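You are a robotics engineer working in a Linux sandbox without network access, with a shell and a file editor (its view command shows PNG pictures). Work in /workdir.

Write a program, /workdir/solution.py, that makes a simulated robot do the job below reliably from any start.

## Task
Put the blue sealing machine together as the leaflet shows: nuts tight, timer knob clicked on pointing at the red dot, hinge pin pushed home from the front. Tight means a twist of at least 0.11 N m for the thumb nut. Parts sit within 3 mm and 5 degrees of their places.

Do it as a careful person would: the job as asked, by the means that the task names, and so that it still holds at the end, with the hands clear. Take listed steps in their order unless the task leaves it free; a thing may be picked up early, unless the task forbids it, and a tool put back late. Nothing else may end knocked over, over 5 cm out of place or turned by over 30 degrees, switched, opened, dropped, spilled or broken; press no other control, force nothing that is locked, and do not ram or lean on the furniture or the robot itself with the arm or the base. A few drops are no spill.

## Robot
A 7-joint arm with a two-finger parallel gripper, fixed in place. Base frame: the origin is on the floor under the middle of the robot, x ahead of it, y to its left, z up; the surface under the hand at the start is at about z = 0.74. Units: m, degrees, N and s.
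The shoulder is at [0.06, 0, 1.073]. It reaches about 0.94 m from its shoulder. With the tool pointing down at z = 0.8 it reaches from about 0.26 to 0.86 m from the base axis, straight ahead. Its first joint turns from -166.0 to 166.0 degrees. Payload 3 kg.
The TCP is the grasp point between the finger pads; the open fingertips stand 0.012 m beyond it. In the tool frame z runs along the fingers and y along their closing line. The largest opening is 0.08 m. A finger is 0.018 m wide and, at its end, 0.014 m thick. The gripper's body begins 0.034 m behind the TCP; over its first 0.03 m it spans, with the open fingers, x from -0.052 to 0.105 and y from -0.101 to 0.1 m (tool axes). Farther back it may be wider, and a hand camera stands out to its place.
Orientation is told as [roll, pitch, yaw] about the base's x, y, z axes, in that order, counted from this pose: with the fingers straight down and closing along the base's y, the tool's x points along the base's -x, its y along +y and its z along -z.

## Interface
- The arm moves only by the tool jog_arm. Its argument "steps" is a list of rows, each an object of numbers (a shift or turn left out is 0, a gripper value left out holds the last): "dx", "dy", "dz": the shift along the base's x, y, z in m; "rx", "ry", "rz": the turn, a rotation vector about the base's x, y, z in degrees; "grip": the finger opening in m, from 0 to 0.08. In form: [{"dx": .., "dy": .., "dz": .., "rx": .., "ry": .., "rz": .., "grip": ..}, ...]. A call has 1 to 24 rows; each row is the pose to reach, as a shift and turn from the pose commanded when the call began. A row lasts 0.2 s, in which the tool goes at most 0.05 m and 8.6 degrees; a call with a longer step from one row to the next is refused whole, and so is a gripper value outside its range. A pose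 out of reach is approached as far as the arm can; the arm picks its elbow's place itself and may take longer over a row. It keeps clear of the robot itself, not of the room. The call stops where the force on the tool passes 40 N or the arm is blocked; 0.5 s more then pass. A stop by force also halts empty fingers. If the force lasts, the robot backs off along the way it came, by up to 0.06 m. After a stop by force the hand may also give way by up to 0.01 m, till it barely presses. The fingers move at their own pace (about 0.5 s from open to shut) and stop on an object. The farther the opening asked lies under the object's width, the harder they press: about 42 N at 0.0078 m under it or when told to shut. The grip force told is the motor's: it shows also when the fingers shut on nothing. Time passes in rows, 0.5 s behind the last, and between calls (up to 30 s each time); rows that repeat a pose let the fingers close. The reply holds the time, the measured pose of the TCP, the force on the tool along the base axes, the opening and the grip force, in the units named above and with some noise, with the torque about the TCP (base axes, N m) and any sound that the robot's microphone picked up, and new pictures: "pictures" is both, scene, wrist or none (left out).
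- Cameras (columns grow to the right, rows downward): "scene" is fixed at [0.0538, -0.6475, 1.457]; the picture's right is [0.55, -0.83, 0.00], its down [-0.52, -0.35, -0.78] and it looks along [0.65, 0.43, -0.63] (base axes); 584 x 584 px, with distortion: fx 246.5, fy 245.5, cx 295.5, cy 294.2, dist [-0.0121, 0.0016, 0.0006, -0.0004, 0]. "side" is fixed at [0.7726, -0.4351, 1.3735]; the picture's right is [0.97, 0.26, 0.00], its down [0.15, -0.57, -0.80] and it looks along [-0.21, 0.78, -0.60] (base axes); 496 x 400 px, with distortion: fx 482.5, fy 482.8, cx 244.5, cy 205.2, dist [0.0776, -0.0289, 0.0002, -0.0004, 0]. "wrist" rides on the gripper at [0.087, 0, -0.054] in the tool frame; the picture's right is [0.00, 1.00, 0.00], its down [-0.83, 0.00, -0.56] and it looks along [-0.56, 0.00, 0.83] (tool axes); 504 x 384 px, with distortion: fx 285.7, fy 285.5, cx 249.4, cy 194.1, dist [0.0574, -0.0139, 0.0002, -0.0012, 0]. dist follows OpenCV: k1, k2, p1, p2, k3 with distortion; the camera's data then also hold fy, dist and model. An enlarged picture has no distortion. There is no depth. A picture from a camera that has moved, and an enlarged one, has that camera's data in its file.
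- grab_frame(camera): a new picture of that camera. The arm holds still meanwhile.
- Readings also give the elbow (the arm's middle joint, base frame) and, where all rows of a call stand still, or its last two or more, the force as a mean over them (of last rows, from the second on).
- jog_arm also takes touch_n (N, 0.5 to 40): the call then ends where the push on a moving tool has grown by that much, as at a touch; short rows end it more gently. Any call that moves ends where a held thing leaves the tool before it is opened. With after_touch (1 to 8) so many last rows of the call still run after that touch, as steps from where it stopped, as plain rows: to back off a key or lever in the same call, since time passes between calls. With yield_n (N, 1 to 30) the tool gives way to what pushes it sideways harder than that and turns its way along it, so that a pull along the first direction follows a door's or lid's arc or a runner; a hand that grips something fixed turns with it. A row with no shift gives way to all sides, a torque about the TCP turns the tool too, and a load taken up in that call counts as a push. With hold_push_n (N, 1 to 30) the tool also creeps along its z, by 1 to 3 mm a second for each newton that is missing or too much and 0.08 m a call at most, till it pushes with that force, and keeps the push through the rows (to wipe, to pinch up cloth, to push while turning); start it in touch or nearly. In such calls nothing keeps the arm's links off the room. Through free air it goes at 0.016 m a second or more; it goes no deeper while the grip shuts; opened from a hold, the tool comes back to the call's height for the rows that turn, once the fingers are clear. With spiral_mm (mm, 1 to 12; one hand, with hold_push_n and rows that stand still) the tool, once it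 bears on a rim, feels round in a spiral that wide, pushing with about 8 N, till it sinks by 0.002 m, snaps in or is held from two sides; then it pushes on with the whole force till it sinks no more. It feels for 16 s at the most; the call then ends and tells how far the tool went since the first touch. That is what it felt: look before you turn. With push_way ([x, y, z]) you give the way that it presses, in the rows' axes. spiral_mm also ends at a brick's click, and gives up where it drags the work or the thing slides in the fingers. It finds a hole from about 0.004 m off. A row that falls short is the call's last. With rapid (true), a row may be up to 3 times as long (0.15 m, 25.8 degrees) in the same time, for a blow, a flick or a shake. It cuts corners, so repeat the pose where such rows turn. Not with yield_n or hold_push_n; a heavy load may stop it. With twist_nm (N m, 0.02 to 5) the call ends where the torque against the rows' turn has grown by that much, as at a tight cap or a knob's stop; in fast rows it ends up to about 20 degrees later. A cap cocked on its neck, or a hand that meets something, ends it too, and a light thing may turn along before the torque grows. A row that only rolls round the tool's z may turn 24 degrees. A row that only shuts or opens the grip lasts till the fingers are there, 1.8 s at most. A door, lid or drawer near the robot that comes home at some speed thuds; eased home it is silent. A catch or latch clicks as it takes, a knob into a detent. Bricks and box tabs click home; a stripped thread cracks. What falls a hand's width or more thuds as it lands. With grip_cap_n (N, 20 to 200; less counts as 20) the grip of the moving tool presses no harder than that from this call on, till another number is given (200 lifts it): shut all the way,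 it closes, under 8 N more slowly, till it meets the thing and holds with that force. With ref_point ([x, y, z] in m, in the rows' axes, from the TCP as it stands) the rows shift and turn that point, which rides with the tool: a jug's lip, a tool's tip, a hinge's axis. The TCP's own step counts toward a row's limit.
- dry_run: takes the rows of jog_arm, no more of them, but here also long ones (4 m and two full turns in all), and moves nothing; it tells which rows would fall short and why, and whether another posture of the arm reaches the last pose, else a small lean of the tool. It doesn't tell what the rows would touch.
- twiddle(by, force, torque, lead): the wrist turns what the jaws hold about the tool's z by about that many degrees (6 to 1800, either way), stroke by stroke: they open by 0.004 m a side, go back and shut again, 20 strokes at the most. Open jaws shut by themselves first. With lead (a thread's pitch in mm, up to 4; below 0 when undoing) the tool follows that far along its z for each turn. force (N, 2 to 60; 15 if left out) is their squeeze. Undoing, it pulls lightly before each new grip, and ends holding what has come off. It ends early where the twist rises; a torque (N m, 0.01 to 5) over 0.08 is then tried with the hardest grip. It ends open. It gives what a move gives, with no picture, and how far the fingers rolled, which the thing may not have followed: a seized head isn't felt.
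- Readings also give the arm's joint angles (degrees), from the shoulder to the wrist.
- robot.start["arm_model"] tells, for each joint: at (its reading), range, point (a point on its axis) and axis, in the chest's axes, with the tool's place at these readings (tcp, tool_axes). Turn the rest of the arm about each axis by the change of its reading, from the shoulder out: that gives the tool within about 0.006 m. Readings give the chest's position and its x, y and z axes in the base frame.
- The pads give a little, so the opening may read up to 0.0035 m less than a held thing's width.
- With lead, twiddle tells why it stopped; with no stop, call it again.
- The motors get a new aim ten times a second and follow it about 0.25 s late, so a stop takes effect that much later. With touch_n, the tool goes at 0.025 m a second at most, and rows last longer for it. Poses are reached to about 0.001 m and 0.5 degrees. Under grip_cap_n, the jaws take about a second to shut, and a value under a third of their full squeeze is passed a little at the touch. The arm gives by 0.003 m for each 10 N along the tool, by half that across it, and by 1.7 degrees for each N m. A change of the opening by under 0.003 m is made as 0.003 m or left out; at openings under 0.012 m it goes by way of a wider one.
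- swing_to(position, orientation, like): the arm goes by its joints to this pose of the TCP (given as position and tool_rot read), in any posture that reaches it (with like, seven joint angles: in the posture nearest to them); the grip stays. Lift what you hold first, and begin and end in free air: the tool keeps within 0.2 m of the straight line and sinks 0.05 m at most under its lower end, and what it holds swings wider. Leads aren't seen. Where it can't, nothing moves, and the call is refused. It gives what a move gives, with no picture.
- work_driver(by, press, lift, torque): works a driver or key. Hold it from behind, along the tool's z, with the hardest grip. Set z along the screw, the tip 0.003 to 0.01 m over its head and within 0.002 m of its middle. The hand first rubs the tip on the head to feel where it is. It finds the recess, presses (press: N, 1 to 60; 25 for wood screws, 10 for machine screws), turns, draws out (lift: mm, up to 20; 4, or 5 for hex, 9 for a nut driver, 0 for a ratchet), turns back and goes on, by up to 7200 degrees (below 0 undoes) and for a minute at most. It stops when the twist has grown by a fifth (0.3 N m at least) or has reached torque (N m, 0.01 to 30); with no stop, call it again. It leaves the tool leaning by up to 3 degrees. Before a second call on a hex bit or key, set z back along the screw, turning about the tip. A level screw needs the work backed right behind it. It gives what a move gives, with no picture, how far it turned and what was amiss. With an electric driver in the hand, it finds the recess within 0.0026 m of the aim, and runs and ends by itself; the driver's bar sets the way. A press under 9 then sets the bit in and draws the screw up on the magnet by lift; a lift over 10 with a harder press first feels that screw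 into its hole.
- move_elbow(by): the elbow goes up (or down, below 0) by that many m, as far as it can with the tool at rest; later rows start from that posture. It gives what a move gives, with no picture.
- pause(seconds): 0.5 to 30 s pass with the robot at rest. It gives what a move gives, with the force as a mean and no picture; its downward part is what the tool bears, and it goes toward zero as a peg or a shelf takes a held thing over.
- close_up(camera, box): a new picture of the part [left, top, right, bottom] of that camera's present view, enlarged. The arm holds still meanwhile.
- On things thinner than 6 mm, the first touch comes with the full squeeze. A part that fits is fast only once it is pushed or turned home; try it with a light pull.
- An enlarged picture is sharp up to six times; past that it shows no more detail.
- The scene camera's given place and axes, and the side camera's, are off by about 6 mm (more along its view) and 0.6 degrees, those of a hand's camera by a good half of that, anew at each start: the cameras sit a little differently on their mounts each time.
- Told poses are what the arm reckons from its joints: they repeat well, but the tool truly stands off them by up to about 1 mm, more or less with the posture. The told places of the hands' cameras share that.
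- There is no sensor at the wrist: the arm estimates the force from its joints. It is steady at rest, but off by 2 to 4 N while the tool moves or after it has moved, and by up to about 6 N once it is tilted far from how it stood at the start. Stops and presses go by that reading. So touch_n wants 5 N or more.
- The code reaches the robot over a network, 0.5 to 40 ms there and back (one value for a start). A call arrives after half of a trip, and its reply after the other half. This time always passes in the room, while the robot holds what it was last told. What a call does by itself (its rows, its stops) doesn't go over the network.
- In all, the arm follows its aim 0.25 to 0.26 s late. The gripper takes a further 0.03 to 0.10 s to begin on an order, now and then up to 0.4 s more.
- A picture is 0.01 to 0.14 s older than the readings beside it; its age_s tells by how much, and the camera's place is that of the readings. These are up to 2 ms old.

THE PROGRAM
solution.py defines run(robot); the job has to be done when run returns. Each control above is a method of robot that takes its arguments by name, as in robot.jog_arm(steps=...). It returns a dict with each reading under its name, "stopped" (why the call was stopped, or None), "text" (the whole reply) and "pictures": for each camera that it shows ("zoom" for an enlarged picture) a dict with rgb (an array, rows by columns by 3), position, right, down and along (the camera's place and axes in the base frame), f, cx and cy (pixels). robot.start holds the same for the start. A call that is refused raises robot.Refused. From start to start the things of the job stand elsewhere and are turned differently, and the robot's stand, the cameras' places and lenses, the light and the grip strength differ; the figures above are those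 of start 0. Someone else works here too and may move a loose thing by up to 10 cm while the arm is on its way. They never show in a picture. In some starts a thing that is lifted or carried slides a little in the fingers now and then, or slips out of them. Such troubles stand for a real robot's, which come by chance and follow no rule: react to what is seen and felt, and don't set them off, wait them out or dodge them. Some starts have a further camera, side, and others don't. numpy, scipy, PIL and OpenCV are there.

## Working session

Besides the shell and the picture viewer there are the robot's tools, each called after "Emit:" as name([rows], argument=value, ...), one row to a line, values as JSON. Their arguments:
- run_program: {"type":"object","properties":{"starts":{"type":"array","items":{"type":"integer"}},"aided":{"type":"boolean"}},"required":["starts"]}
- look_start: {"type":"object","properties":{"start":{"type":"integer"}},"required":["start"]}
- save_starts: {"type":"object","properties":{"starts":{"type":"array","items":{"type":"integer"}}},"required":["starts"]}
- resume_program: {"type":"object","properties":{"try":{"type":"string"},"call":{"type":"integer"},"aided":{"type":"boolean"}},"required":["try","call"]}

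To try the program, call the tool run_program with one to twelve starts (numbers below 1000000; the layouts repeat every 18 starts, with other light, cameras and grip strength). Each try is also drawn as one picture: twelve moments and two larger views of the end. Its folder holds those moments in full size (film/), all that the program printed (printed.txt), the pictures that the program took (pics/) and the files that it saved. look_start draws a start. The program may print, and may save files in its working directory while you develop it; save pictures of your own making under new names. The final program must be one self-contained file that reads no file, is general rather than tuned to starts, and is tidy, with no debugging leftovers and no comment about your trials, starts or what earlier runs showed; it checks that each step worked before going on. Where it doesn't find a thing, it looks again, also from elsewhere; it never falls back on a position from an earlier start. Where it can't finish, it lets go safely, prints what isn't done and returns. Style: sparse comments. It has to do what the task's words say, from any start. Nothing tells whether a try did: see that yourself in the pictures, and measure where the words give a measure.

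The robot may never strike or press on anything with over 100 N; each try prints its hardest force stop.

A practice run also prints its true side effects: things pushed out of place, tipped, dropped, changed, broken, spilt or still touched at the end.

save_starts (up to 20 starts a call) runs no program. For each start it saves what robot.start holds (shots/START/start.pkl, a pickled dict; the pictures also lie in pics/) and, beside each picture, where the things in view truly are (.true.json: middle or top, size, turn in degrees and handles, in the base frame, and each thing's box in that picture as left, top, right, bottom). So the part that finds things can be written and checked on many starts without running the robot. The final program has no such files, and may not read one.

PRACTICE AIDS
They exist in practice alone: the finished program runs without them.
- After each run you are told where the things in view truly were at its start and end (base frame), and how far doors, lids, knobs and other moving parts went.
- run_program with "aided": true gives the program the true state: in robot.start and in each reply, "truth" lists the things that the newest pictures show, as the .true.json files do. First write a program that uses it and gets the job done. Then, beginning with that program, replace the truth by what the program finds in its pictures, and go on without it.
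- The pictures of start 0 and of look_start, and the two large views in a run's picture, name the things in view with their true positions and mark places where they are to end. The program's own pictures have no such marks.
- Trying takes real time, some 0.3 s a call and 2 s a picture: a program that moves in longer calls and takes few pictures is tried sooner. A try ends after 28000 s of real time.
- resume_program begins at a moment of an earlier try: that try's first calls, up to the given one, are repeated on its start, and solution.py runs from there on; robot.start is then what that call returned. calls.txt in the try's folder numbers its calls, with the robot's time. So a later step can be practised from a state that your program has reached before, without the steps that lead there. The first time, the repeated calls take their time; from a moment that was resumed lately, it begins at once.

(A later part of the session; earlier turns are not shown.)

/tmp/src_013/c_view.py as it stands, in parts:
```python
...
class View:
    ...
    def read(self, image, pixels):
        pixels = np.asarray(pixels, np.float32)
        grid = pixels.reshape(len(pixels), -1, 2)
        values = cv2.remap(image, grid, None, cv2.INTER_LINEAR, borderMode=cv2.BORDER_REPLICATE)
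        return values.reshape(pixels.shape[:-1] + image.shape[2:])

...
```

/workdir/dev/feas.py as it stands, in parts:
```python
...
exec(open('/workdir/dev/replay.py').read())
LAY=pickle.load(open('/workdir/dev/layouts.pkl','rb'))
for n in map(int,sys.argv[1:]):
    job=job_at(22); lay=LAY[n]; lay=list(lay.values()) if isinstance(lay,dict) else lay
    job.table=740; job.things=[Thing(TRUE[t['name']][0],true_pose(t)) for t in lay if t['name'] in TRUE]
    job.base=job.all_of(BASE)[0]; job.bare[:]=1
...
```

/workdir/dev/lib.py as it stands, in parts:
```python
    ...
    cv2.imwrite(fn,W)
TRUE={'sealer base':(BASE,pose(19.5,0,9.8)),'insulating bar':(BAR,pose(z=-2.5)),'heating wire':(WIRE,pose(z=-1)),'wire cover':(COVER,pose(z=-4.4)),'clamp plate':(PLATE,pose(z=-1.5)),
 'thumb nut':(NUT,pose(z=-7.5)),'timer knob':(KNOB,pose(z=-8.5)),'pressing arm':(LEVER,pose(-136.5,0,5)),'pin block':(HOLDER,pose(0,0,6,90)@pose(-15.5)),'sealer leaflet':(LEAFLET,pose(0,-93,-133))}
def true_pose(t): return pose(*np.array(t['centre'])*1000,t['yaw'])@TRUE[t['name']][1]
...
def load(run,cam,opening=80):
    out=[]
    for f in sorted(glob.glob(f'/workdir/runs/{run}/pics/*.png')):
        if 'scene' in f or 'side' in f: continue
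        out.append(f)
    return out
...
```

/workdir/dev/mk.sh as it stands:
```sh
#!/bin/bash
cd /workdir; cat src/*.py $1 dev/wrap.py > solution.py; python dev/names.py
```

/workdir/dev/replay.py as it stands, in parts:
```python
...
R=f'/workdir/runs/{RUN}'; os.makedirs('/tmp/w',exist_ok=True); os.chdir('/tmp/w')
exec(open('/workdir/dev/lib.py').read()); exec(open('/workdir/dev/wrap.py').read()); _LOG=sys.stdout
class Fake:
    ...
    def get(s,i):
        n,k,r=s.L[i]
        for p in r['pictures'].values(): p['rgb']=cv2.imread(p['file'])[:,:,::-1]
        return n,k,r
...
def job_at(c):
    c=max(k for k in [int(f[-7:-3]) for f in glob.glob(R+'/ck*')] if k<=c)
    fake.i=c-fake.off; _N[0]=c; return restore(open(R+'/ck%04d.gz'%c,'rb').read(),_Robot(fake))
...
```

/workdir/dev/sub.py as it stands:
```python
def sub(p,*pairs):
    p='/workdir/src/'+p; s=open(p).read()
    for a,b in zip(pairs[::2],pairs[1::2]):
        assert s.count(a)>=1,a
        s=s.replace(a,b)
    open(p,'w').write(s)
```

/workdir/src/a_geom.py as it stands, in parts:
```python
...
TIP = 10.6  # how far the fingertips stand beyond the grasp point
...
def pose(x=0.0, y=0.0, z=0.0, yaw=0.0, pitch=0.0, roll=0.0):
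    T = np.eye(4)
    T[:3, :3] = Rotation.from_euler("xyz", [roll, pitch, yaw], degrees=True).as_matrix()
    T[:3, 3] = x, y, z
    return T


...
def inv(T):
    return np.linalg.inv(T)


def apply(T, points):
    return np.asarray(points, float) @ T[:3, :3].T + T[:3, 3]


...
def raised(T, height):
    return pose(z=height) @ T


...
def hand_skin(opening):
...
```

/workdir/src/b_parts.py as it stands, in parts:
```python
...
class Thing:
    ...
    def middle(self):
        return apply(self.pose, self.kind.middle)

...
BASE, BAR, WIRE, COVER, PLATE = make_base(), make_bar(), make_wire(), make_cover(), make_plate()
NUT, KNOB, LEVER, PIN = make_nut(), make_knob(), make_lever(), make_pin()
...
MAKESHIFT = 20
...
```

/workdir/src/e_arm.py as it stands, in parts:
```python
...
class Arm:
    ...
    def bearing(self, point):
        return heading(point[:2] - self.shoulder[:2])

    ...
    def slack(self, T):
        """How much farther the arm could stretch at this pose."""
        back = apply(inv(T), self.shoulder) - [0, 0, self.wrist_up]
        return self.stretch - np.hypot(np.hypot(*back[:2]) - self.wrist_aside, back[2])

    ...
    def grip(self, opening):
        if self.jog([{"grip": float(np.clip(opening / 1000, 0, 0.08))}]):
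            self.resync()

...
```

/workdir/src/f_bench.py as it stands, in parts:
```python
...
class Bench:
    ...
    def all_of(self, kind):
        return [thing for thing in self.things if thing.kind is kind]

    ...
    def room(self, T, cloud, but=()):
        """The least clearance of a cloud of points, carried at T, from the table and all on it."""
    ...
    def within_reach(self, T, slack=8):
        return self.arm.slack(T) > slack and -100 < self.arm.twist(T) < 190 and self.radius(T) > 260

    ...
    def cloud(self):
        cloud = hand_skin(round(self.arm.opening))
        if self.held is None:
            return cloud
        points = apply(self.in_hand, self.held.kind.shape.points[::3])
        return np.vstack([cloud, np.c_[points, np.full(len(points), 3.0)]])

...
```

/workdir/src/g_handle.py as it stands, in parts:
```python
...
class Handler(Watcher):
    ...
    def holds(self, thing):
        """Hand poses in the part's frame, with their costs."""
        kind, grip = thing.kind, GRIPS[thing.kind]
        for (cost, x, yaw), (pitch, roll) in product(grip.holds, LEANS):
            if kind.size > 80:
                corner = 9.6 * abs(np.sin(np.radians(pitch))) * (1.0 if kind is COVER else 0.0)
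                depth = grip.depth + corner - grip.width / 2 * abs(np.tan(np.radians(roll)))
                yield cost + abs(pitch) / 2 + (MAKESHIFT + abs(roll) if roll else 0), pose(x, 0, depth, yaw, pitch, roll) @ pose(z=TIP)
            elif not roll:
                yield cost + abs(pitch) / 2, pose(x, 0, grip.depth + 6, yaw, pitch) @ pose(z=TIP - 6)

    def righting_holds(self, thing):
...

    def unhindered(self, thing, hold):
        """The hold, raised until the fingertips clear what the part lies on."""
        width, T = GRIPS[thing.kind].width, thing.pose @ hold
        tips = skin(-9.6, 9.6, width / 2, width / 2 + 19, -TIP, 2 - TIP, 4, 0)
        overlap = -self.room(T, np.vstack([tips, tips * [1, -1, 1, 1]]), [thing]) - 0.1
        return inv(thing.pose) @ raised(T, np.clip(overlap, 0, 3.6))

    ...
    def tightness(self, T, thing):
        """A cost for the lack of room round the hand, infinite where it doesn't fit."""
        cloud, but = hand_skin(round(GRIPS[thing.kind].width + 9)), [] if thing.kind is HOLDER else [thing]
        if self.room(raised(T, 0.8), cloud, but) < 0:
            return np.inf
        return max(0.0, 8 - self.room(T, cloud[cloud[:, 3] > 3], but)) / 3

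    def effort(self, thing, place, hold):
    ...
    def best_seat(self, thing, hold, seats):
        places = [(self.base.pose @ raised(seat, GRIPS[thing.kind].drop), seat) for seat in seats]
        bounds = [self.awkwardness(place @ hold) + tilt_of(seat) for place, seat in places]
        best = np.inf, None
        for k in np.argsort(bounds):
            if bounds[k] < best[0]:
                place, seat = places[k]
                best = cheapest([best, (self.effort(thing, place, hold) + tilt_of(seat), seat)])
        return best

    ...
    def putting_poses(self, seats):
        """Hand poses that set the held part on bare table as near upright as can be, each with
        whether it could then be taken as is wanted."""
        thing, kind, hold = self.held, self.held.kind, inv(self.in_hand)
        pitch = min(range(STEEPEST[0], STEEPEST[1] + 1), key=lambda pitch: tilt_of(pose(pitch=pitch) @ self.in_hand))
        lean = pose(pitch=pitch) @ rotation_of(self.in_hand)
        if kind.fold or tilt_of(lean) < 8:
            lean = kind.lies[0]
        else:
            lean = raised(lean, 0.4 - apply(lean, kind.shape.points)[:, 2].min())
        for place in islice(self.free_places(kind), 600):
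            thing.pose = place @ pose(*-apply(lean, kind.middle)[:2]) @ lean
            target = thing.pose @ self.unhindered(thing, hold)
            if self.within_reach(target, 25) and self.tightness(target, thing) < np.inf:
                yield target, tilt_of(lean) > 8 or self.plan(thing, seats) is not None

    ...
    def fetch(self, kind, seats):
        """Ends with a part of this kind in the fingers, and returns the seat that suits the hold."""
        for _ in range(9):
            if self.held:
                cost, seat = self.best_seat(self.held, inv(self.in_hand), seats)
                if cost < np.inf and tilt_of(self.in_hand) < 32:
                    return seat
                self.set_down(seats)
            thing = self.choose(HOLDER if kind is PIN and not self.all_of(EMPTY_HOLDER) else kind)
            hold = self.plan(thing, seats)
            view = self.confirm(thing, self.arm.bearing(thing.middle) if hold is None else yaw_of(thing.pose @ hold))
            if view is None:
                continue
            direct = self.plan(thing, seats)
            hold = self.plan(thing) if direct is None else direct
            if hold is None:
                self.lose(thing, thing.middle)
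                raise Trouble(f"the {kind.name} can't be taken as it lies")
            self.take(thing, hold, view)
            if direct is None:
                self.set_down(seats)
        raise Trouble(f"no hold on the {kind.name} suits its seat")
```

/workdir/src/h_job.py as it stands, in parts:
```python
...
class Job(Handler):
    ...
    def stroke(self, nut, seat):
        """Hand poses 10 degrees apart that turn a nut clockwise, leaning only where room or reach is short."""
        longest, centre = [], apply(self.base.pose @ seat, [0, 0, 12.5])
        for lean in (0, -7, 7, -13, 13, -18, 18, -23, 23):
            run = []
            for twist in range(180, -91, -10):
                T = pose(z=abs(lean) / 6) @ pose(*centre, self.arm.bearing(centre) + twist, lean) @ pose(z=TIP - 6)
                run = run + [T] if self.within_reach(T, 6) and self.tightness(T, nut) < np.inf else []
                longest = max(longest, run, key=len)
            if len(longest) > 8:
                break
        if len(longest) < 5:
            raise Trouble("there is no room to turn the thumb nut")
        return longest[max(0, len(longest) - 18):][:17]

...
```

```bash
cd /workdir && sed -i 's/job.table=740;/job.last_seen={}; job.table=740;/' dev/feas.py; time (python dev/feas.py 0 1 2 3 4 5 6 7 8 & python dev/feas.py 9 10 11 12 13 14 15 16 17; wait)
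```

```text
0 noleaf arm:x163 pin:?
9  arm:x163
10  arm:x163
1  knob:p-6 arm:x162
11  arm:x163
2  knob:p-6 arm:x163
12 noleaf arm:x162 pin:?
3 noleaf knob:p17 arm:stage(p0)x97 pin:?
4 noleaf knob:p-22 arm:x163
5  knob:p-6 arm:x163 pin:p-6
6 noleaf arm:x163 pin:?
13  arm:stage(p-6)x97
7  arm:x162
8 noleaf arm:x163 pin:p-12
14  knob:p6 arm:x163
15 noleaf arm:x162
16  knob:p22 arm:x97 pin:p-6
17 noleaf arm:x163 pin:?
real	0m1.620s
user	0m2.727s
sys	0m0.115s
```

```bash
cd /workdir && sed -i 's/job.last_seen={};/job.last_seen={}; job.steps=Job(job.arm.robot).steps;/' dev/feas.py; time (python dev/feas.py 0 1 2 3 4 5 6 7 8 & python dev/feas.py 9 10 11 12 13 14 15 16 17; wait)
```

```text
0 noleaf bar:p-6 plate:p-12 arm:x163 pin:?
9  plate:p-6 nut:UNREACHABLE arm:x163
1  plate:p-12 knob:p-6 arm:x162
2  nut:p-12/17 nut:p-17/17 knob:p-6 arm:x163
10  plate:p-12 nut:p12/17 nut:p-12/17 arm:x163
3 noleaf plate:p-12 nut:p-6/17 knob:p17 arm:stage(p0)x97 pin:?
4 noleaf plate:stage(p0) nut:p-6/17 knob:p-22 arm:x163
11  bar:stage(p0r7)NOSEAT plate:p-12 nut:UNREACHABLE arm:x163
5  bar:p-12 plate:stage(p15r-7)NOSEAT nut:p-6/17p-7 knob:p-6 arm:x163 pin:p-6
12 noleaf bar:p-17 plate:stage(p-22r14)NOSEAT arm:x162 pin:?
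13  plate:stage(p-17) nut:p-12/17 arm:stage(p-12)x97
6 noleaf bar:stage(p-15r-14)NOSEAT plate:p-12 nut:p-6/17 nut:p6/17 arm:x163 pin:?
14  bar:p-6 plate:p-17T4 knob:p6 arm:x163
7  nut:p6/17 arm:x162
8 noleaf bar:p-12 plate:p-6 plate:p-27T8 nut:p-12/9p-13 arm:x163 pin:p-12
15 noleaf bar:stage(p0r7)NOSEAT plate:p-17T4 nut:p12/17 arm:x162
16  bar:stage(p-17)NOSEAT cover:p-6 plate:stage(p27)NOSEAT nut:p-12/11p-13 knob:p22 arm:x97 pin:p-6
17 noleaf nut:p6/17 arm:x163 pin:?
real	0m15.891s
user	0m25.709s
sys	0m0.116s
```

```bash
cd /workdir && python - <<'E'
exec(open('/workdir/dev/sub.py').read())
sub('g_handle.py','(1.0 if kind is COVER else 0.0)','(1.0 if kind is COVER else 0.4)','def unhindered(self, thing, hold):','def unhindered(self, thing, hold, limit=5.0):','np.clip(overlap, 0, 3.6)','np.clip(overlap, 0, limit)',
'target = thing.pose @ self.unhindered(thing, hold)\n            if self.within','target = thing.pose @ self.unhindered(thing, hold, 14)\n            if self.within')
exec(open('/workdir/dev/lib.py').read())
LAY=pickle.load(open('/workdir/dev/layouts.pkl','rb'))
for n in range(18):
    lay=LAY[n]; lay=list(lay.values()) if isinstance(lay,dict) else lay
    B=[true_pose(t) for t in lay if t['name']=='sealer base'][0]; L=[true_pose(t) for t in lay if t['name']=='sealer leaflet']
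    for t in lay:
        if t['name'] in('thumb nut','timer knob'):
            p=apply(inv(B),true_pose(t)[:3,3]); d=np.hypot(max(abs(p[0]+20)-150,0),max(abs(p[1])-42.5,0))
            l=apply(inv(L[0]),true_pose(t)[:3,3]) if L else np.array([999,0])
            if d<45 or (abs(l[0])<250 and l[1]>-45): print(n,t['name'],t['centre'],p[:2],round(d),l[:2])
E
```

```text
5 thumb nut [0.804, 0.147, 0.747] [173.5  61. ] 47 [239.58 -36.03]
6 thumb nut [0.743, -0.134, 0.747] [173.21 -18.37] 43 [999   0]
7 thumb nut [0.722, -0.104, 0.747] [162.42 -63.18] 38 [ 235.67 -157.15]
9 thumb nut [0.802, 0.032, 0.747] [116.27  73.33] 31 [137. -28.]
10 thumb nut [0.698, 0.11, 0.747] [ 65.65 -86.27] 44 [  86.22 -181.55]
10 thumb nut [0.704, 0.063, 0.747] [111.57 -74.58] 32 [ 133.32 -176.37]
11 thumb nut [0.836, -0.201, 0.747] [159.81  41.14] 30 [198. -43.]
13 thumb nut [0.687, -0.093, 0.747] [-214.72  -10.05] 45 [ 235.83 -155.92]
13 thumb nut [0.739, -0.096, 0.747] [-208.64  -61.78] 43 [ 237.01 -103.85]
14 timer knob [0.813, -0.094, 0.748] [160.05  73.95] 43 [186. -62.]
15 thumb nut [0.69, 0.044, 0.747] [161.7  18.4] 32 [999   0]
17 thumb nut [0.616, 0.011, 0.747] [118.33 -80.17] 38 [999   0]
```

```bash
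cd /workdir && cat > /tmp/t.py <<'E'
RUN='015_start5'
exec(open('/workdir/dev/replay.py').read())
LAY=pickle.load(open('/workdir/dev/layouts.pkl','rb'))
for n,c in ((9,(802,32)),(11,(836,-201))):
    job=job_at(22); lay=LAY[n]; lay=list(lay.values()) if isinstance(lay,dict) else lay
    job.table=740; job.things=[Thing(TRUE[t['name']][0],true_pose(t)) for t in lay if t['name'] in TRUE]
    job.base=job.all_of(BASE)[0]; job.bare[:]=1
    th=min(job.all_of(NUT),key=lambda t:np.linalg.norm(t.middle[:2]-c))
    for k,P in ((BAR,pose()),(WIRE,pose(z=5)),(COVER,pose())): job.things.append(Thing(k,job.base.pose@P))
    for depth in (4,7,10):
        o=[]
        for tw,p,r in product(range(-95,190,10),(-27,-22,-17,-12,-6,0,6,12,17,22),(-10,0,10)):
            T=pose(*th.pose[:2,3],740+depth+6,job.arm.bearing(th.middle)+tw,p,r)@pose(z=TIP-6)
            if job.within_reach(T): o.append((round(job.room(raised(T,.8),hand_skin(27)[hand_skin(27)[:,3]>3],[th]),1),tw,p,r,round(job.arm.slack(T))))
        o=sorted(o)[::-1]; print(n,depth,[tuple(map(float,x)) for x in o[:4]],[tuple(map(float,x)) for x in o if x[3]==0][:3])
E
python /tmp/t.py
```

```text
9 4 [(-4.1, 5.0, 6.0, -10.0, 36.0), (-4.3, 15.0, 0.0, 0.0, 55.0), (-4.4, -25.0, 6.0, 10.0, 50.0), (-4.6, -15.0, 6.0, 10.0, 43.0)] [(-4.3, 15.0, 0.0, 0.0, 55.0), (-5.0, -5.0, 6.0, 0.0, 34.0), (-6.4, 5.0, 6.0, 0.0, 34.0)]
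9 7 [(-2.6, 5.0, 6.0, -10.0, 37.0), (-3.1, -15.0, 6.0, 10.0, 43.0), (-3.2, 15.0, 6.0, -10.0, 43.0), (-3.3, -5.0, 6.0, 10.0, 37.0)] [(-3.4, 15.0, 0.0, 0.0, 56.0), (-3.5, -5.0, 6.0, 0.0, 35.0), (-4.7, 5.0, 0.0, 0.0, 56.0)]
9 10 [(-0.4, 5.0, 0.0, 10.0, 52.0), (-1.1, 15.0, 0.0, 0.0, 56.0), (-1.1, 5.0, 6.0, -10.0, 37.0), (-1.6, -15.0, 6.0, 10.0, 44.0)] [(-1.1, 15.0, 0.0, 0.0, 56.0), (-2.0, -5.0, 6.0, 0.0, 35.0), (-2.4, 5.0, 0.0, 0.0, 56.0)]
11 4 [(-3.3, 95.0, -22.0, -10.0, 17.0), (-3.3, -85.0, 22.0, 10.0, 17.0), (-3.6, 95.0, -27.0, -10.0, 13.0), (-5.6, 155.0, 0.0, -10.0, 10.0)] [(-6.4, 75.0, -27.0, 0.0, 11.0), (-8.1, 75.0, -22.0, 0.0, 10.0), (-10.7, 75.0, -17.0, 0.0, 8.0)]
11 7 [(-0.6, 95.0, -27.0, -10.0, 14.0), (-1.9, 95.0, -22.0, -10.0, 18.0), (-1.9, -85.0, 22.0, 10.0, 18.0), (-3.4, 155.0, 0.0, -10.0, 11.0)] [(-5.1, 75.0, -27.0, 0.0, 12.0), (-7.7, 75.0, -17.0, 0.0, 9.0), (-7.9, 75.0, -22.0, 0.0, 11.0)]
11 10 [(1.4, 95.0, -27.0, -10.0, 15.0), (-0.6, 155.0, 0.0, -10.0, 11.0), (-0.6, -25.0, 0.0, 10.0, 11.0), (-1.0, 95.0, -22.0, -10.0, 19.0)] [(-4.1, 75.0, -27.0, 0.0, 12.0), (-4.7, 75.0, -17.0, 0.0, 9.0), (-4.9, 75.0, -22.0, 0.0, 11.0)]
```

```bash
cd /workdir && python - <<'E'
exec(open('/workdir/dev/sub.py').read())
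sub('g_handle.py','''            elif not roll:
                yield cost + abs(pitch) / 2, pose(x, 0, grip.depth + 6, yaw, pitch) @ pose(z=TIP - 6)
''','''                continue
            if not roll:
                yield cost + abs(pitch) / 2, pose(x, 0, grip.depth + 6, yaw, pitch) @ pose(z=TIP - 6)
            if not kind.fold:
                yield MAKESHIFT + abs(pitch) / 2 + abs(roll), pose(x, 0, 16.5, yaw + 5, pitch, 0.75 * roll) @ pose(z=TIP - 6)
''','''        if self.room(raised(T, 0.8), cloud, but) < 0:
            return np.inf
        return max(0.0, 8 - self.room(T, cloud[cloud[:, 3] > 3], but)) / 3
''','''        body = cloud[:, 3] > 3
        room = self.room(T, cloud[body], but)
        if room < -3 or self.room(raised(T, 0.8), cloud[~body], but) < 0:
            return np.inf
        return max(0.0, 8 - room) / 3 + 6 * max(0.0, -room)
''','''        best = np.inf, None
        for bound, cost, hold''','''        best = 45 if seats else np.inf, None
        for bound, cost, hold''')
sub('h_job.py','self.tightness(T, nut) < np.inf','self.tightness(T, nut) < 4')
E
time (python dev/feas.py 0 1 2 3 4 5 6 7 8 & python dev/feas.py 9 10 11 12 13 14 15 16 17; wait); cat > /tmp/x.py <<'E'
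KNOB_TEST=0
_J=Job.__init__
def _i(s,r):
    global KNOB_TEST
    _J(s,r); s.steps=s.steps[2:3]+s.steps[-3:]
    if any(t['name']=='timer knob' and abs(t['centre'][0]-.727)<.005 for t in r.start.get('truth',[])): KNOB_TEST=7
Job.__init__=_i
E
dev/mk.sh /tmp/x.py
```

```text
0 noleaf bar:p-6 plate:p-17 arm:x163 pin:?
1  plate:p-12 knob:p-6 arm:x162
2  nut:p-12/17 nut:p-17/17 knob:p-6 arm:x163
9  plate:p-6 nut:stage(p0)/17 arm:x163
3 noleaf plate:p-12 nut:p-6/17 knob:p17 arm:stage(p0)x97 pin:?
10  plate:p-17 nut:p12/17 nut:p-12/17 arm:x163
4 noleaf plate:stage(p0) nut:p-6/17 knob:p-22 arm:x163
5  bar:p-12 plate:stage(p15r-7) nut:p-6/17p-7 knob:p-6 arm:x163 pin:p-6
11  bar:stage(p0r7) plate:p-17 nut:stage(p0r11)/17 arm:x163
12 noleaf bar:p-17 plate:stage(p-22r14)p-12 arm:x162 pin:?
6 noleaf bar:stage(p-15r-14) plate:p-17 nut:p-6/17 nut:p6/17 arm:x163 pin:?
7  nut:p6/17 arm:x162
13  plate:p-12 nut:p-12/17 arm:stage(p-6)x97
14  bar:p-6 plate:p-22 arm:x163
8 noleaf bar:p-12 plate:p-6 plate:p-27 nut:p-12/9p-13 arm:x163 pin:p-12
15 noleaf bar:stage(p0r7) plate:p-17 nut:p12/17 arm:x162
16  bar:stage(p-17) cover:p-6 plate:stage(p27) nut:p-12/11p-13 knob:p22 arm:x97 pin:p-6
17 noleaf nut:p6/17 arm:x163 pin:?
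real	0m13.522s
user	0m22.677s
sys	0m0.188s
```

Emit:
run_program(starts=[0,3,5], aided=true)

```text
start 0: the program ran to its end; ended at 199 s after 143 calls; force stops 0; side effects: none; picture: runs/016_start0/film.png
truly, at the start (base frame, m): sealer base middle [0.695, 0.236, 0.788], turned -102.0 degrees; insulating bar middle [0.606, 0.602, 0.754], turned 13.0 degrees; heating wire middle [0.626, 0.514, 0.753], turned 13.0 degrees; wire cover middle [0.616, 0.557, 0.756], turned 13.0 degrees; clamp plate middle [0.596, 0.644, 0.753], turned 13.0 degrees; clamp plate middle [0.635, 0.474, 0.753], turned 13.0 degrees; pressing arm middle [0.471, 0.321, 0.755], turned -85.0 degrees; hinge pin middle [0.485, 0.108, 0.767], turned -60.0 degrees; thumb nut middle [0.556, 0.1, 0.747], turned 87.0 degrees; thumb nut middle [0.585, 0.044, 0.747], turned 86.0 degrees; thumb nut middle [0.65, 0.011, 0.747], turned 88.0 degrees; thumb nut middle [0.607, -0.009, 0.747], turned 116.0 degrees; timer knob middle [0.834, 0.109, 0.748], turned -80.0 degrees; short divider middle [0.6, -0.166, 0.759], turned -90.0 degrees; tartlet insert middle [0.525, -0.166, 0.751], turned -91.0 degrees; short divider middle [0.64, -0.166, 0.759], turned -90.0 degrees
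truly, at the end (base frame, m): sealer base middle [0.695, 0.236, 0.788], turned -102.0 degrees; insulating bar middle [0.606, 0.602, 0.754], turned 13.0 degrees; heating wire middle [0.626, 0.514, 0.753], turned 13.0 degrees; wire cover middle [0.692, 0.217, 0.802], turned 78.0 degrees; clamp plate middle [0.596, 0.644, 0.753], turned 13.0 degrees; clamp plate middle [0.635, 0.474, 0.753], turned 13.0 degrees; pressing arm middle [0.693, 0.225, 0.822], turned -102.0 degrees; hinge pin middle [0.485, 0.108, 0.767], turned -60.0 degrees; thumb nut middle [0.556, 0.1, 0.747], turned 87.0 degrees; thumb nut middle [0.585, 0.044, 0.747], turned 86.0 degrees; thumb nut middle [0.65, 0.011, 0.747], turned 88.0 degrees; thumb nut middle [0.607, -0.009, 0.747], turned 116.0 degrees; timer knob middle [0.64, 0.114, 0.807], turned -101.0 degrees
Gave up: no pin block is to be seen. Not fitted: hinge pin.

start 3: the program ran to its end; ended at 286 s after 181 calls; force stops 0; side effects: none; picture: runs/016_start3/film.png
truly, at the start (base frame, m): sealer base middle [0.491, 0.127, 0.788], turned 84.0 degrees; insulating bar middle [0.652, 0.52, 0.754], turned -14.0 degrees; heating wire middle [0.629, 0.431, 0.753], turned -14.0 degrees; wire cover middle [0.64, 0.475, 0.756], turned -14.0 degrees; clamp plate middle [0.663, 0.561, 0.753], turned -14.0 degrees; clamp plate middle [0.619, 0.392, 0.753], turned -14.0 degrees; pressing arm middle [0.753, 0.168, 0.755], turned -111.0 degrees; hinge pin middle [0.615, 0.004, 0.767], turned -72.0 degrees; thumb nut middle [0.654, 0.08, 0.747], turned 65.0 degrees; thumb nut middle [0.687, -0.069, 0.747], turned 78.0 degrees; thumb nut middle [0.737, -0.012, 0.747], turned 21.0 degrees; thumb nut middle [0.855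, -0.072, 0.747], turned 123.0 degrees; timer knob middle [0.891, -0.029, 0.748], turned -171.0 degrees; parts rest middle [0.641, 0.476, 0.746], turned -104.0 degrees
truly, at the end (base frame, m): sealer base middle [0.491, 0.127, 0.788], turned 84.0 degrees; insulating bar middle [0.652, 0.52, 0.754], turned -14.0 degrees; heating wire middle [0.629, 0.431, 0.753], turned -14.0 degrees; wire cover middle [0.492, 0.148, 0.802], turned 84.0 degrees; clamp plate middle [0.663, 0.561, 0.753], turned -14.0 degrees; clamp plate middle [0.619, 0.392, 0.753], turned -14.0 degrees; pressing arm middle [0.491, 0.138, 0.822], turned 84.0 degrees; hinge pin middle [0.615, 0.004, 0.767], turned -72.0 degrees; thumb nut middle [0.654, 0.08, 0.747], turned 65.0 degrees; thumb nut middle [0.687, -0.069, 0.747], turned 78.0 degrees; thumb nut middle [0.737, -0.012, 0.747], turned 21.0 degrees; thumb nut middle [0.855, -0.072, 0.747], turned 123.0 degrees; timer knob middle [0.534, 0.254, 0.807], turned 84.0 degrees
Gave up: no pin block is to be seen. Not fitted: hinge pin.

start 5: the program ran to its end; ended at 276 s after 188 calls; force stops 0; side effects: none; picture: runs/016_start5/film.png
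truly, at the start (base frame, m): sealer base middle [0.743, 0.34, 0.788], turned -90.0 degrees; insulating bar middle [0.561, 0.641, 0.754], turned -10.0 degrees; heating wire middle [0.545, 0.552, 0.753], turned -10.0 degrees; wire cover middle [0.553, 0.596, 0.756], turned -10.0 degrees; clamp plate middle [0.568, 0.684, 0.753], turned -10.0 degrees; clamp plate middle [0.538, 0.511, 0.753], turned -10.0 degrees; pressing arm middle [0.523, 0.291, 0.755], turned 143.0 degrees; hinge pin middle [0.53, 0.13, 0.767], turned -102.0 degrees; thumb nut middle [0.61, 0.142, 0.747], turned 164.0 degrees; thumb nut middle [0.591, 0.06, 0.747], turned 100.0 degrees; thumb nut middle [0.804, 0.147, 0.747], turned 110.0 degrees; thumb nut middle [0.653, 0.07, 0.747], turned 84.0 degrees; timer knob middle [0.727, 0.139, 0.748], turned -65.0 degrees; tartlet insert middle [0.525, -0.066, 0.751], turned -91.0 degrees; short divider middle [0.6, -0.066, 0.759], turned -90.0 degrees; short divider middle [0.64, -0.066, 0.759], turned -90.0 degrees
truly, at the end (base frame, m): sealer base middle [0.743, 0.34, 0.788], turned -90.0 degrees; insulating bar middle [0.561, 0.641, 0.754], turned -10.0 degrees; heating wire middle [0.545, 0.552, 0.753], turned -10.0 degrees; wire cover middle [0.743, 0.321, 0.802], turned 90.0 degrees; clamp plate middle [0.568, 0.684, 0.753], turned -10.0 degrees; clamp plate middle [0.538, 0.511, 0.753], turned -10.0 degrees; pressing arm middle [0.743, 0.329, 0.822], turned -90.0 degrees; hinge pin middle [0.53, 0.13, 0.767], turned -102.0 degrees; thumb nut middle [0.61, 0.142, 0.747], turned 164.0 degrees; thumb nut middle [0.591, 0.06, 0.747], turned 100.0 degrees; thumb nut middle [0.804, 0.147, 0.747], turned 110.0 degrees; thumb nut middle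 [0.653, 0.07, 0.747], turned 84.0 degrees; timer knob middle [0.714, 0.209, 0.807], turned -90.0 degrees
Gave up: no pin block is to be seen. Not fitted: hinge pin.
```

```bash
cd /workdir && for s in 0 3 5; do grep '^\[' runs/016_start$s/log.txt | grep -v '\]    \|STEP\|press <\|lined\|calib' | head -22 | cut -c1-150; echo; done; python - <<'E'
import cv2,glob,numpy as np
fs=[sorted(glob.glob(f'runs/016_start{s}/v0*_cf*'))[-1] for s in (0,3,5)]
cv2.imwrite('pics/m.png',np.hstack([cv2.imread(f) for f in fs]))
E
```

```text
[24 t54] confirm wire cover <616.0 556.0 753.0|r0.0 p-0.0 y12.8> <633.5 566.2 753.3|r0.0 p-0.0 y119.7> 0.15
[26 t56] candidate wire cover <615.3 555.2 753.1|r0.0 p-0.0 y13.0> 0.65
[30 t64] study wire cover <615.6 555.2 753.8|r-0.0 p0.3 y13.0> [0.62, 0.63]
[32 t68] confirm wire cover <615.6 555.2 753.8|r-0.0 p0.3 y13.0> <616.6 555.3 752.9|r-0.0 p0.3 y-167.0> 0.57
[38 t74] take wire cover hold <6.0 0.0 12.8|r0.0 p0.0 y180.0> err <0.3 -0.2 -0.0|r0.2 p-0.1 y0.1> 17.50 41.80 slack 20.04
[48 t82] lay 0.20 <-0.9 0.1 -0.1|r-0.0 p0.0 y0.1> [-0.8 -0.5  0.7] None
[52 t84] INSPECT wire cover <-0.7 0.6 -0.0|r0.1 p0.1 y0.1> 0.98
[55 t89] confirm timer knob <834.1 106.2 740.5|r0.0 p0.0 y-83.9> <833.5 106.7 741.6|r-0.0 p0.0 y-80.4> 0.67
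[61 t95] take timer knob hold <-0.0 -0.0 16.6|r0.0 p0.0 y123.8> err <0.0 0.6 -0.1|r0.0 p-0.3 y0.0> 17.90 42.60 slack 18.39
[74 t105] knob at <0.2 -0.1 1.8|r0.1 p-0.1 y-0.1>
[89 t116] INSPECT timer knob <-0.2 0.1 -0.4|r-0.1 p0.5 y1.0> 0.67
[91 t122] confirm pressing arm <459.0 455.6 760.9|r-0.0 p0.0 y-85.4> <459.0 456.3 760.9|r-0.0 p-0.0 y-85.4> 0.83
[97 t127] take pressing arm hold <163.0 -0.0 5.6|r0.0 p0.0 y180.0> err <-0.1 -0.2 -0.3|r0.1 p0.2 y0.1> 27.70 42.10 slack 288.81
[107 t137] lay 0.20 <-0.9 0.2 0.9|r0.5 p0.2 y-0.0> [-0.9 -0.7 -0.2] None
[111 t139] INSPECT pressing arm <-0.1 0.1 0.0|r0.0 p-0.1 y0.1> 0.97
[141 t196] TROUBLE no pin block is to be seen
[143 t199] end 265.88 33.22

[26 t56] confirm wire cover <638.2 472.5 753.6|r-0.0 p0.0 y165.4> <641.3 479.3 752.8|r-0.0 p0.0 y-19.4> 0.15
[28 t60] candidate wire cover <638.1 473.7 753.6|r-0.0 p-0.0 y165.5> 0.74
[32 t67] study wire cover <638.5 473.6 753.8|r-0.1 p-0.3 y165.6> [0.61, 0.61]
[34 t72] confirm wire cover <638.5 473.6 753.8|r-0.1 p-0.3 y165.6> <638.6 477.2 753.6|r-0.1 p-0.3 y-19.4> 0.14
[40 t78] take wire cover hold <6.0 0.0 12.8|r0.0 p0.0 y180.0> err <-0.4 -0.1 -0.4|r-0.1 p0.1 y0.1> 17.50 40.10 slack 56.22
[51 t89] lay 0.20 <-0.3 0.2 0.2|r0.0 p0.0 y0.1> [1.9 1.2 2.6] None
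[55 t92] INSPECT wire cover <-0.4 -0.5 -0.1|r-0.2 p-0.0 y0.2> 0.96
[58 t98] confirm timer knob <890.2 -30.0 740.7|r-0.0 p-0.0 y-173.9> <888.5 -29.2 741.8|r-0.0 p0.0 y-171.7> 0.71
[65 t110] take timer knob hold <1.3 -0.3 16.4|r-0.0 p17.0 y-11.3> err <-0.2 0.1 -0.2|r-0.1 p0.1 y0.1> 17.80 39.90 slack 20.48
[78 t123] knob at <0.2 -0.4 1.4|r0.0 p0.2 y-0.0>
[91 t133] INSPECT timer knob <-0.5 0.1 0.3|r0.0 p0.1 y0.3> 0.74
[93 t138] confirm pressing arm <798.2 294.4 761.2|r-0.0 p-0.0 y-110.4> <798.3 295.1 760.6|r-0.0 p-0.0 y-110.4> 0.87
[99 t145] take pressing arm hold <163.0 -0.0 5.6|r0.0 p0.0 y180.0> err <0.2 0.2 0.0|r0.1 p-0.1 y-0.2> 27.60 40.10 slack 100.97
[99 t145] set down <627.2 318.2 766.9|r0.1 p-0.1 y165.9> <469.2 357.5 761.3|r0.0 p0.0 y-14.0>
[107 t163] confirm pressing arm <469.6 357.8 761.3|r0.0 p0.0 y-13.9> <468.8 357.4 760.6|r-0.0 p0.0 y-14.2> 0.99
[113 t170] take pressing arm hold <101.8 -0.0 6.2|r-0.0 p27.0 y-0.0> err <-0.4 -0.2 0.0|r-0.1 p0.0 y-0.1> 27.60 40.10 slack 120.73
[123 t183] lay 0.20 <1.0 0.3 0.0|r-0.1 p-0.1 y-0.1> [ 1.1  2.7 -0.1] None
[127 t185] INSPECT pressing arm <-0.6 0.6 0.2|r-0.1 p-0.0 y0.0> 0.82
[130 t192] confirm pin block <599.1 -3.5 768.2|r-0.0 p-0.0 y18.9> <599.5 -1.4 767.0|r-0.0 p-0.0 y18.3> 0.41
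[132 t193] candidate pin block <600.0 -1.5 766.6|r0.0 p-0.0 y18.1> 0.42
[138 t200] study pin block <599.1 -1.5 767.9|r0.0 p-0.1 y18.6> [0.4, 0.39]
[179 t284] TROUBLE no pin block is to be seen

[24 t54] confirm wire cover <555.1 596.0 753.4|r-0.0 p-0.0 y170.3> <554.1 596.2 754.2|r-0.0 p-0.0 y-9.9> 0.69
[30 t60] take wire cover hold <-6.0 0.0 12.8|r-0.0 p0.0 y0.0> err <0.3 0.1 -0.0|r-0.0 p-0.1 y0.0> 17.50 37.30 slack 28.73
[40 t69] lay 0.20 <0.6 -0.5 0.6|r0.2 p-0.2 y0.0> [ 0.5  0.4 -0.9] None
[44 t72] INSPECT wire cover <0.6 -0.4 0.1|r-0.1 p-0.0 y0.1> 1.00
[47 t76] confirm timer knob <729.3 139.6 741.6|r0.0 p0.0 y-63.7> <729.2 138.7 742.0|r0.0 p0.0 y-65.0> 0.82
[53 t82] take timer knob hold <0.4 -0.3 16.6|r0.0 p-6.0 y146.2> err <0.5 0.2 -0.4|r0.2 p0.2 y0.2> 17.70 37.10 slack 120.82
[64 t90] knob at <0.1 0.2 1.9|r-0.0 p0.1 y0.2>
[80 t102] INSPECT timer knob <0.8 -0.6 0.5|r-0.0 p0.1 y7.0> 0.78
[83 t105] INSPECT timer knob <0.1 -0.3 0.2|r-0.1 p0.3 y6.9> 0.75
[86 t108] INSPECT timer knob <0.4 0.1 0.3|r0.2 p-0.2 y7.0> 0.79
[90 t114] set pointer 6.97 [0.05, 0.1, -0.01]
[92 t117] TROUBLE the timer knob doesn't point at the red dot
[95 t120] INSPECT timer knob <0.6 -0.5 0.4|r-0.0 p-0.0 y-0.0> 0.70
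[97 t126] confirm pressing arm <633.9 207.9 760.9|r-0.0 p0.0 y142.6> <635.0 207.4 760.7|r-0.0 p0.0 y142.5> 0.90
[103 t132] take pressing arm hold <163.0 0.0 5.6|r0.0 p0.0 y180.0> err <-0.7 0.0 -0.1|r-0.2 p0.1 y0.0> 27.80 36.90 slack 255.93
[104 t133] TROUBLE stopped in row 4: the held thing left the tool; the commanded pose is now the measured one
[107 t139] candidate pressing arm <633.2 212.1 760.9|r0.0 p-0.0 y143.8> 0.91
[111 t147] study pressing arm <633.7 211.8 760.5|r-0.1 p-0.1 y143.8> [0.81, 0.66]
[113 t152] confirm pressing arm <633.7 211.8 760.5|r-0.1 p-0.1 y143.8> <633.1 211.9 760.9|r-0.1 p-0.1 y143.7> 0.86
[119 t158] take pressing arm hold <163.0 0.0 5.6|r0.0 p0.0 y180.0> err <0.4 -0.3 0.2|r-0.3 p0.2 y0.1> 27.80 37.30 slack 258.12
[130 t172] lay 0.20 <-0.8 0.1 2.0|r-0.1 p0.4 y0.0> [1.3 2.1 1.1] None
[134 t174] INSPECT pressing arm <-0.7 -0.3 -0.2|r-0.0 p-0.1 y0.1> 0.74
```

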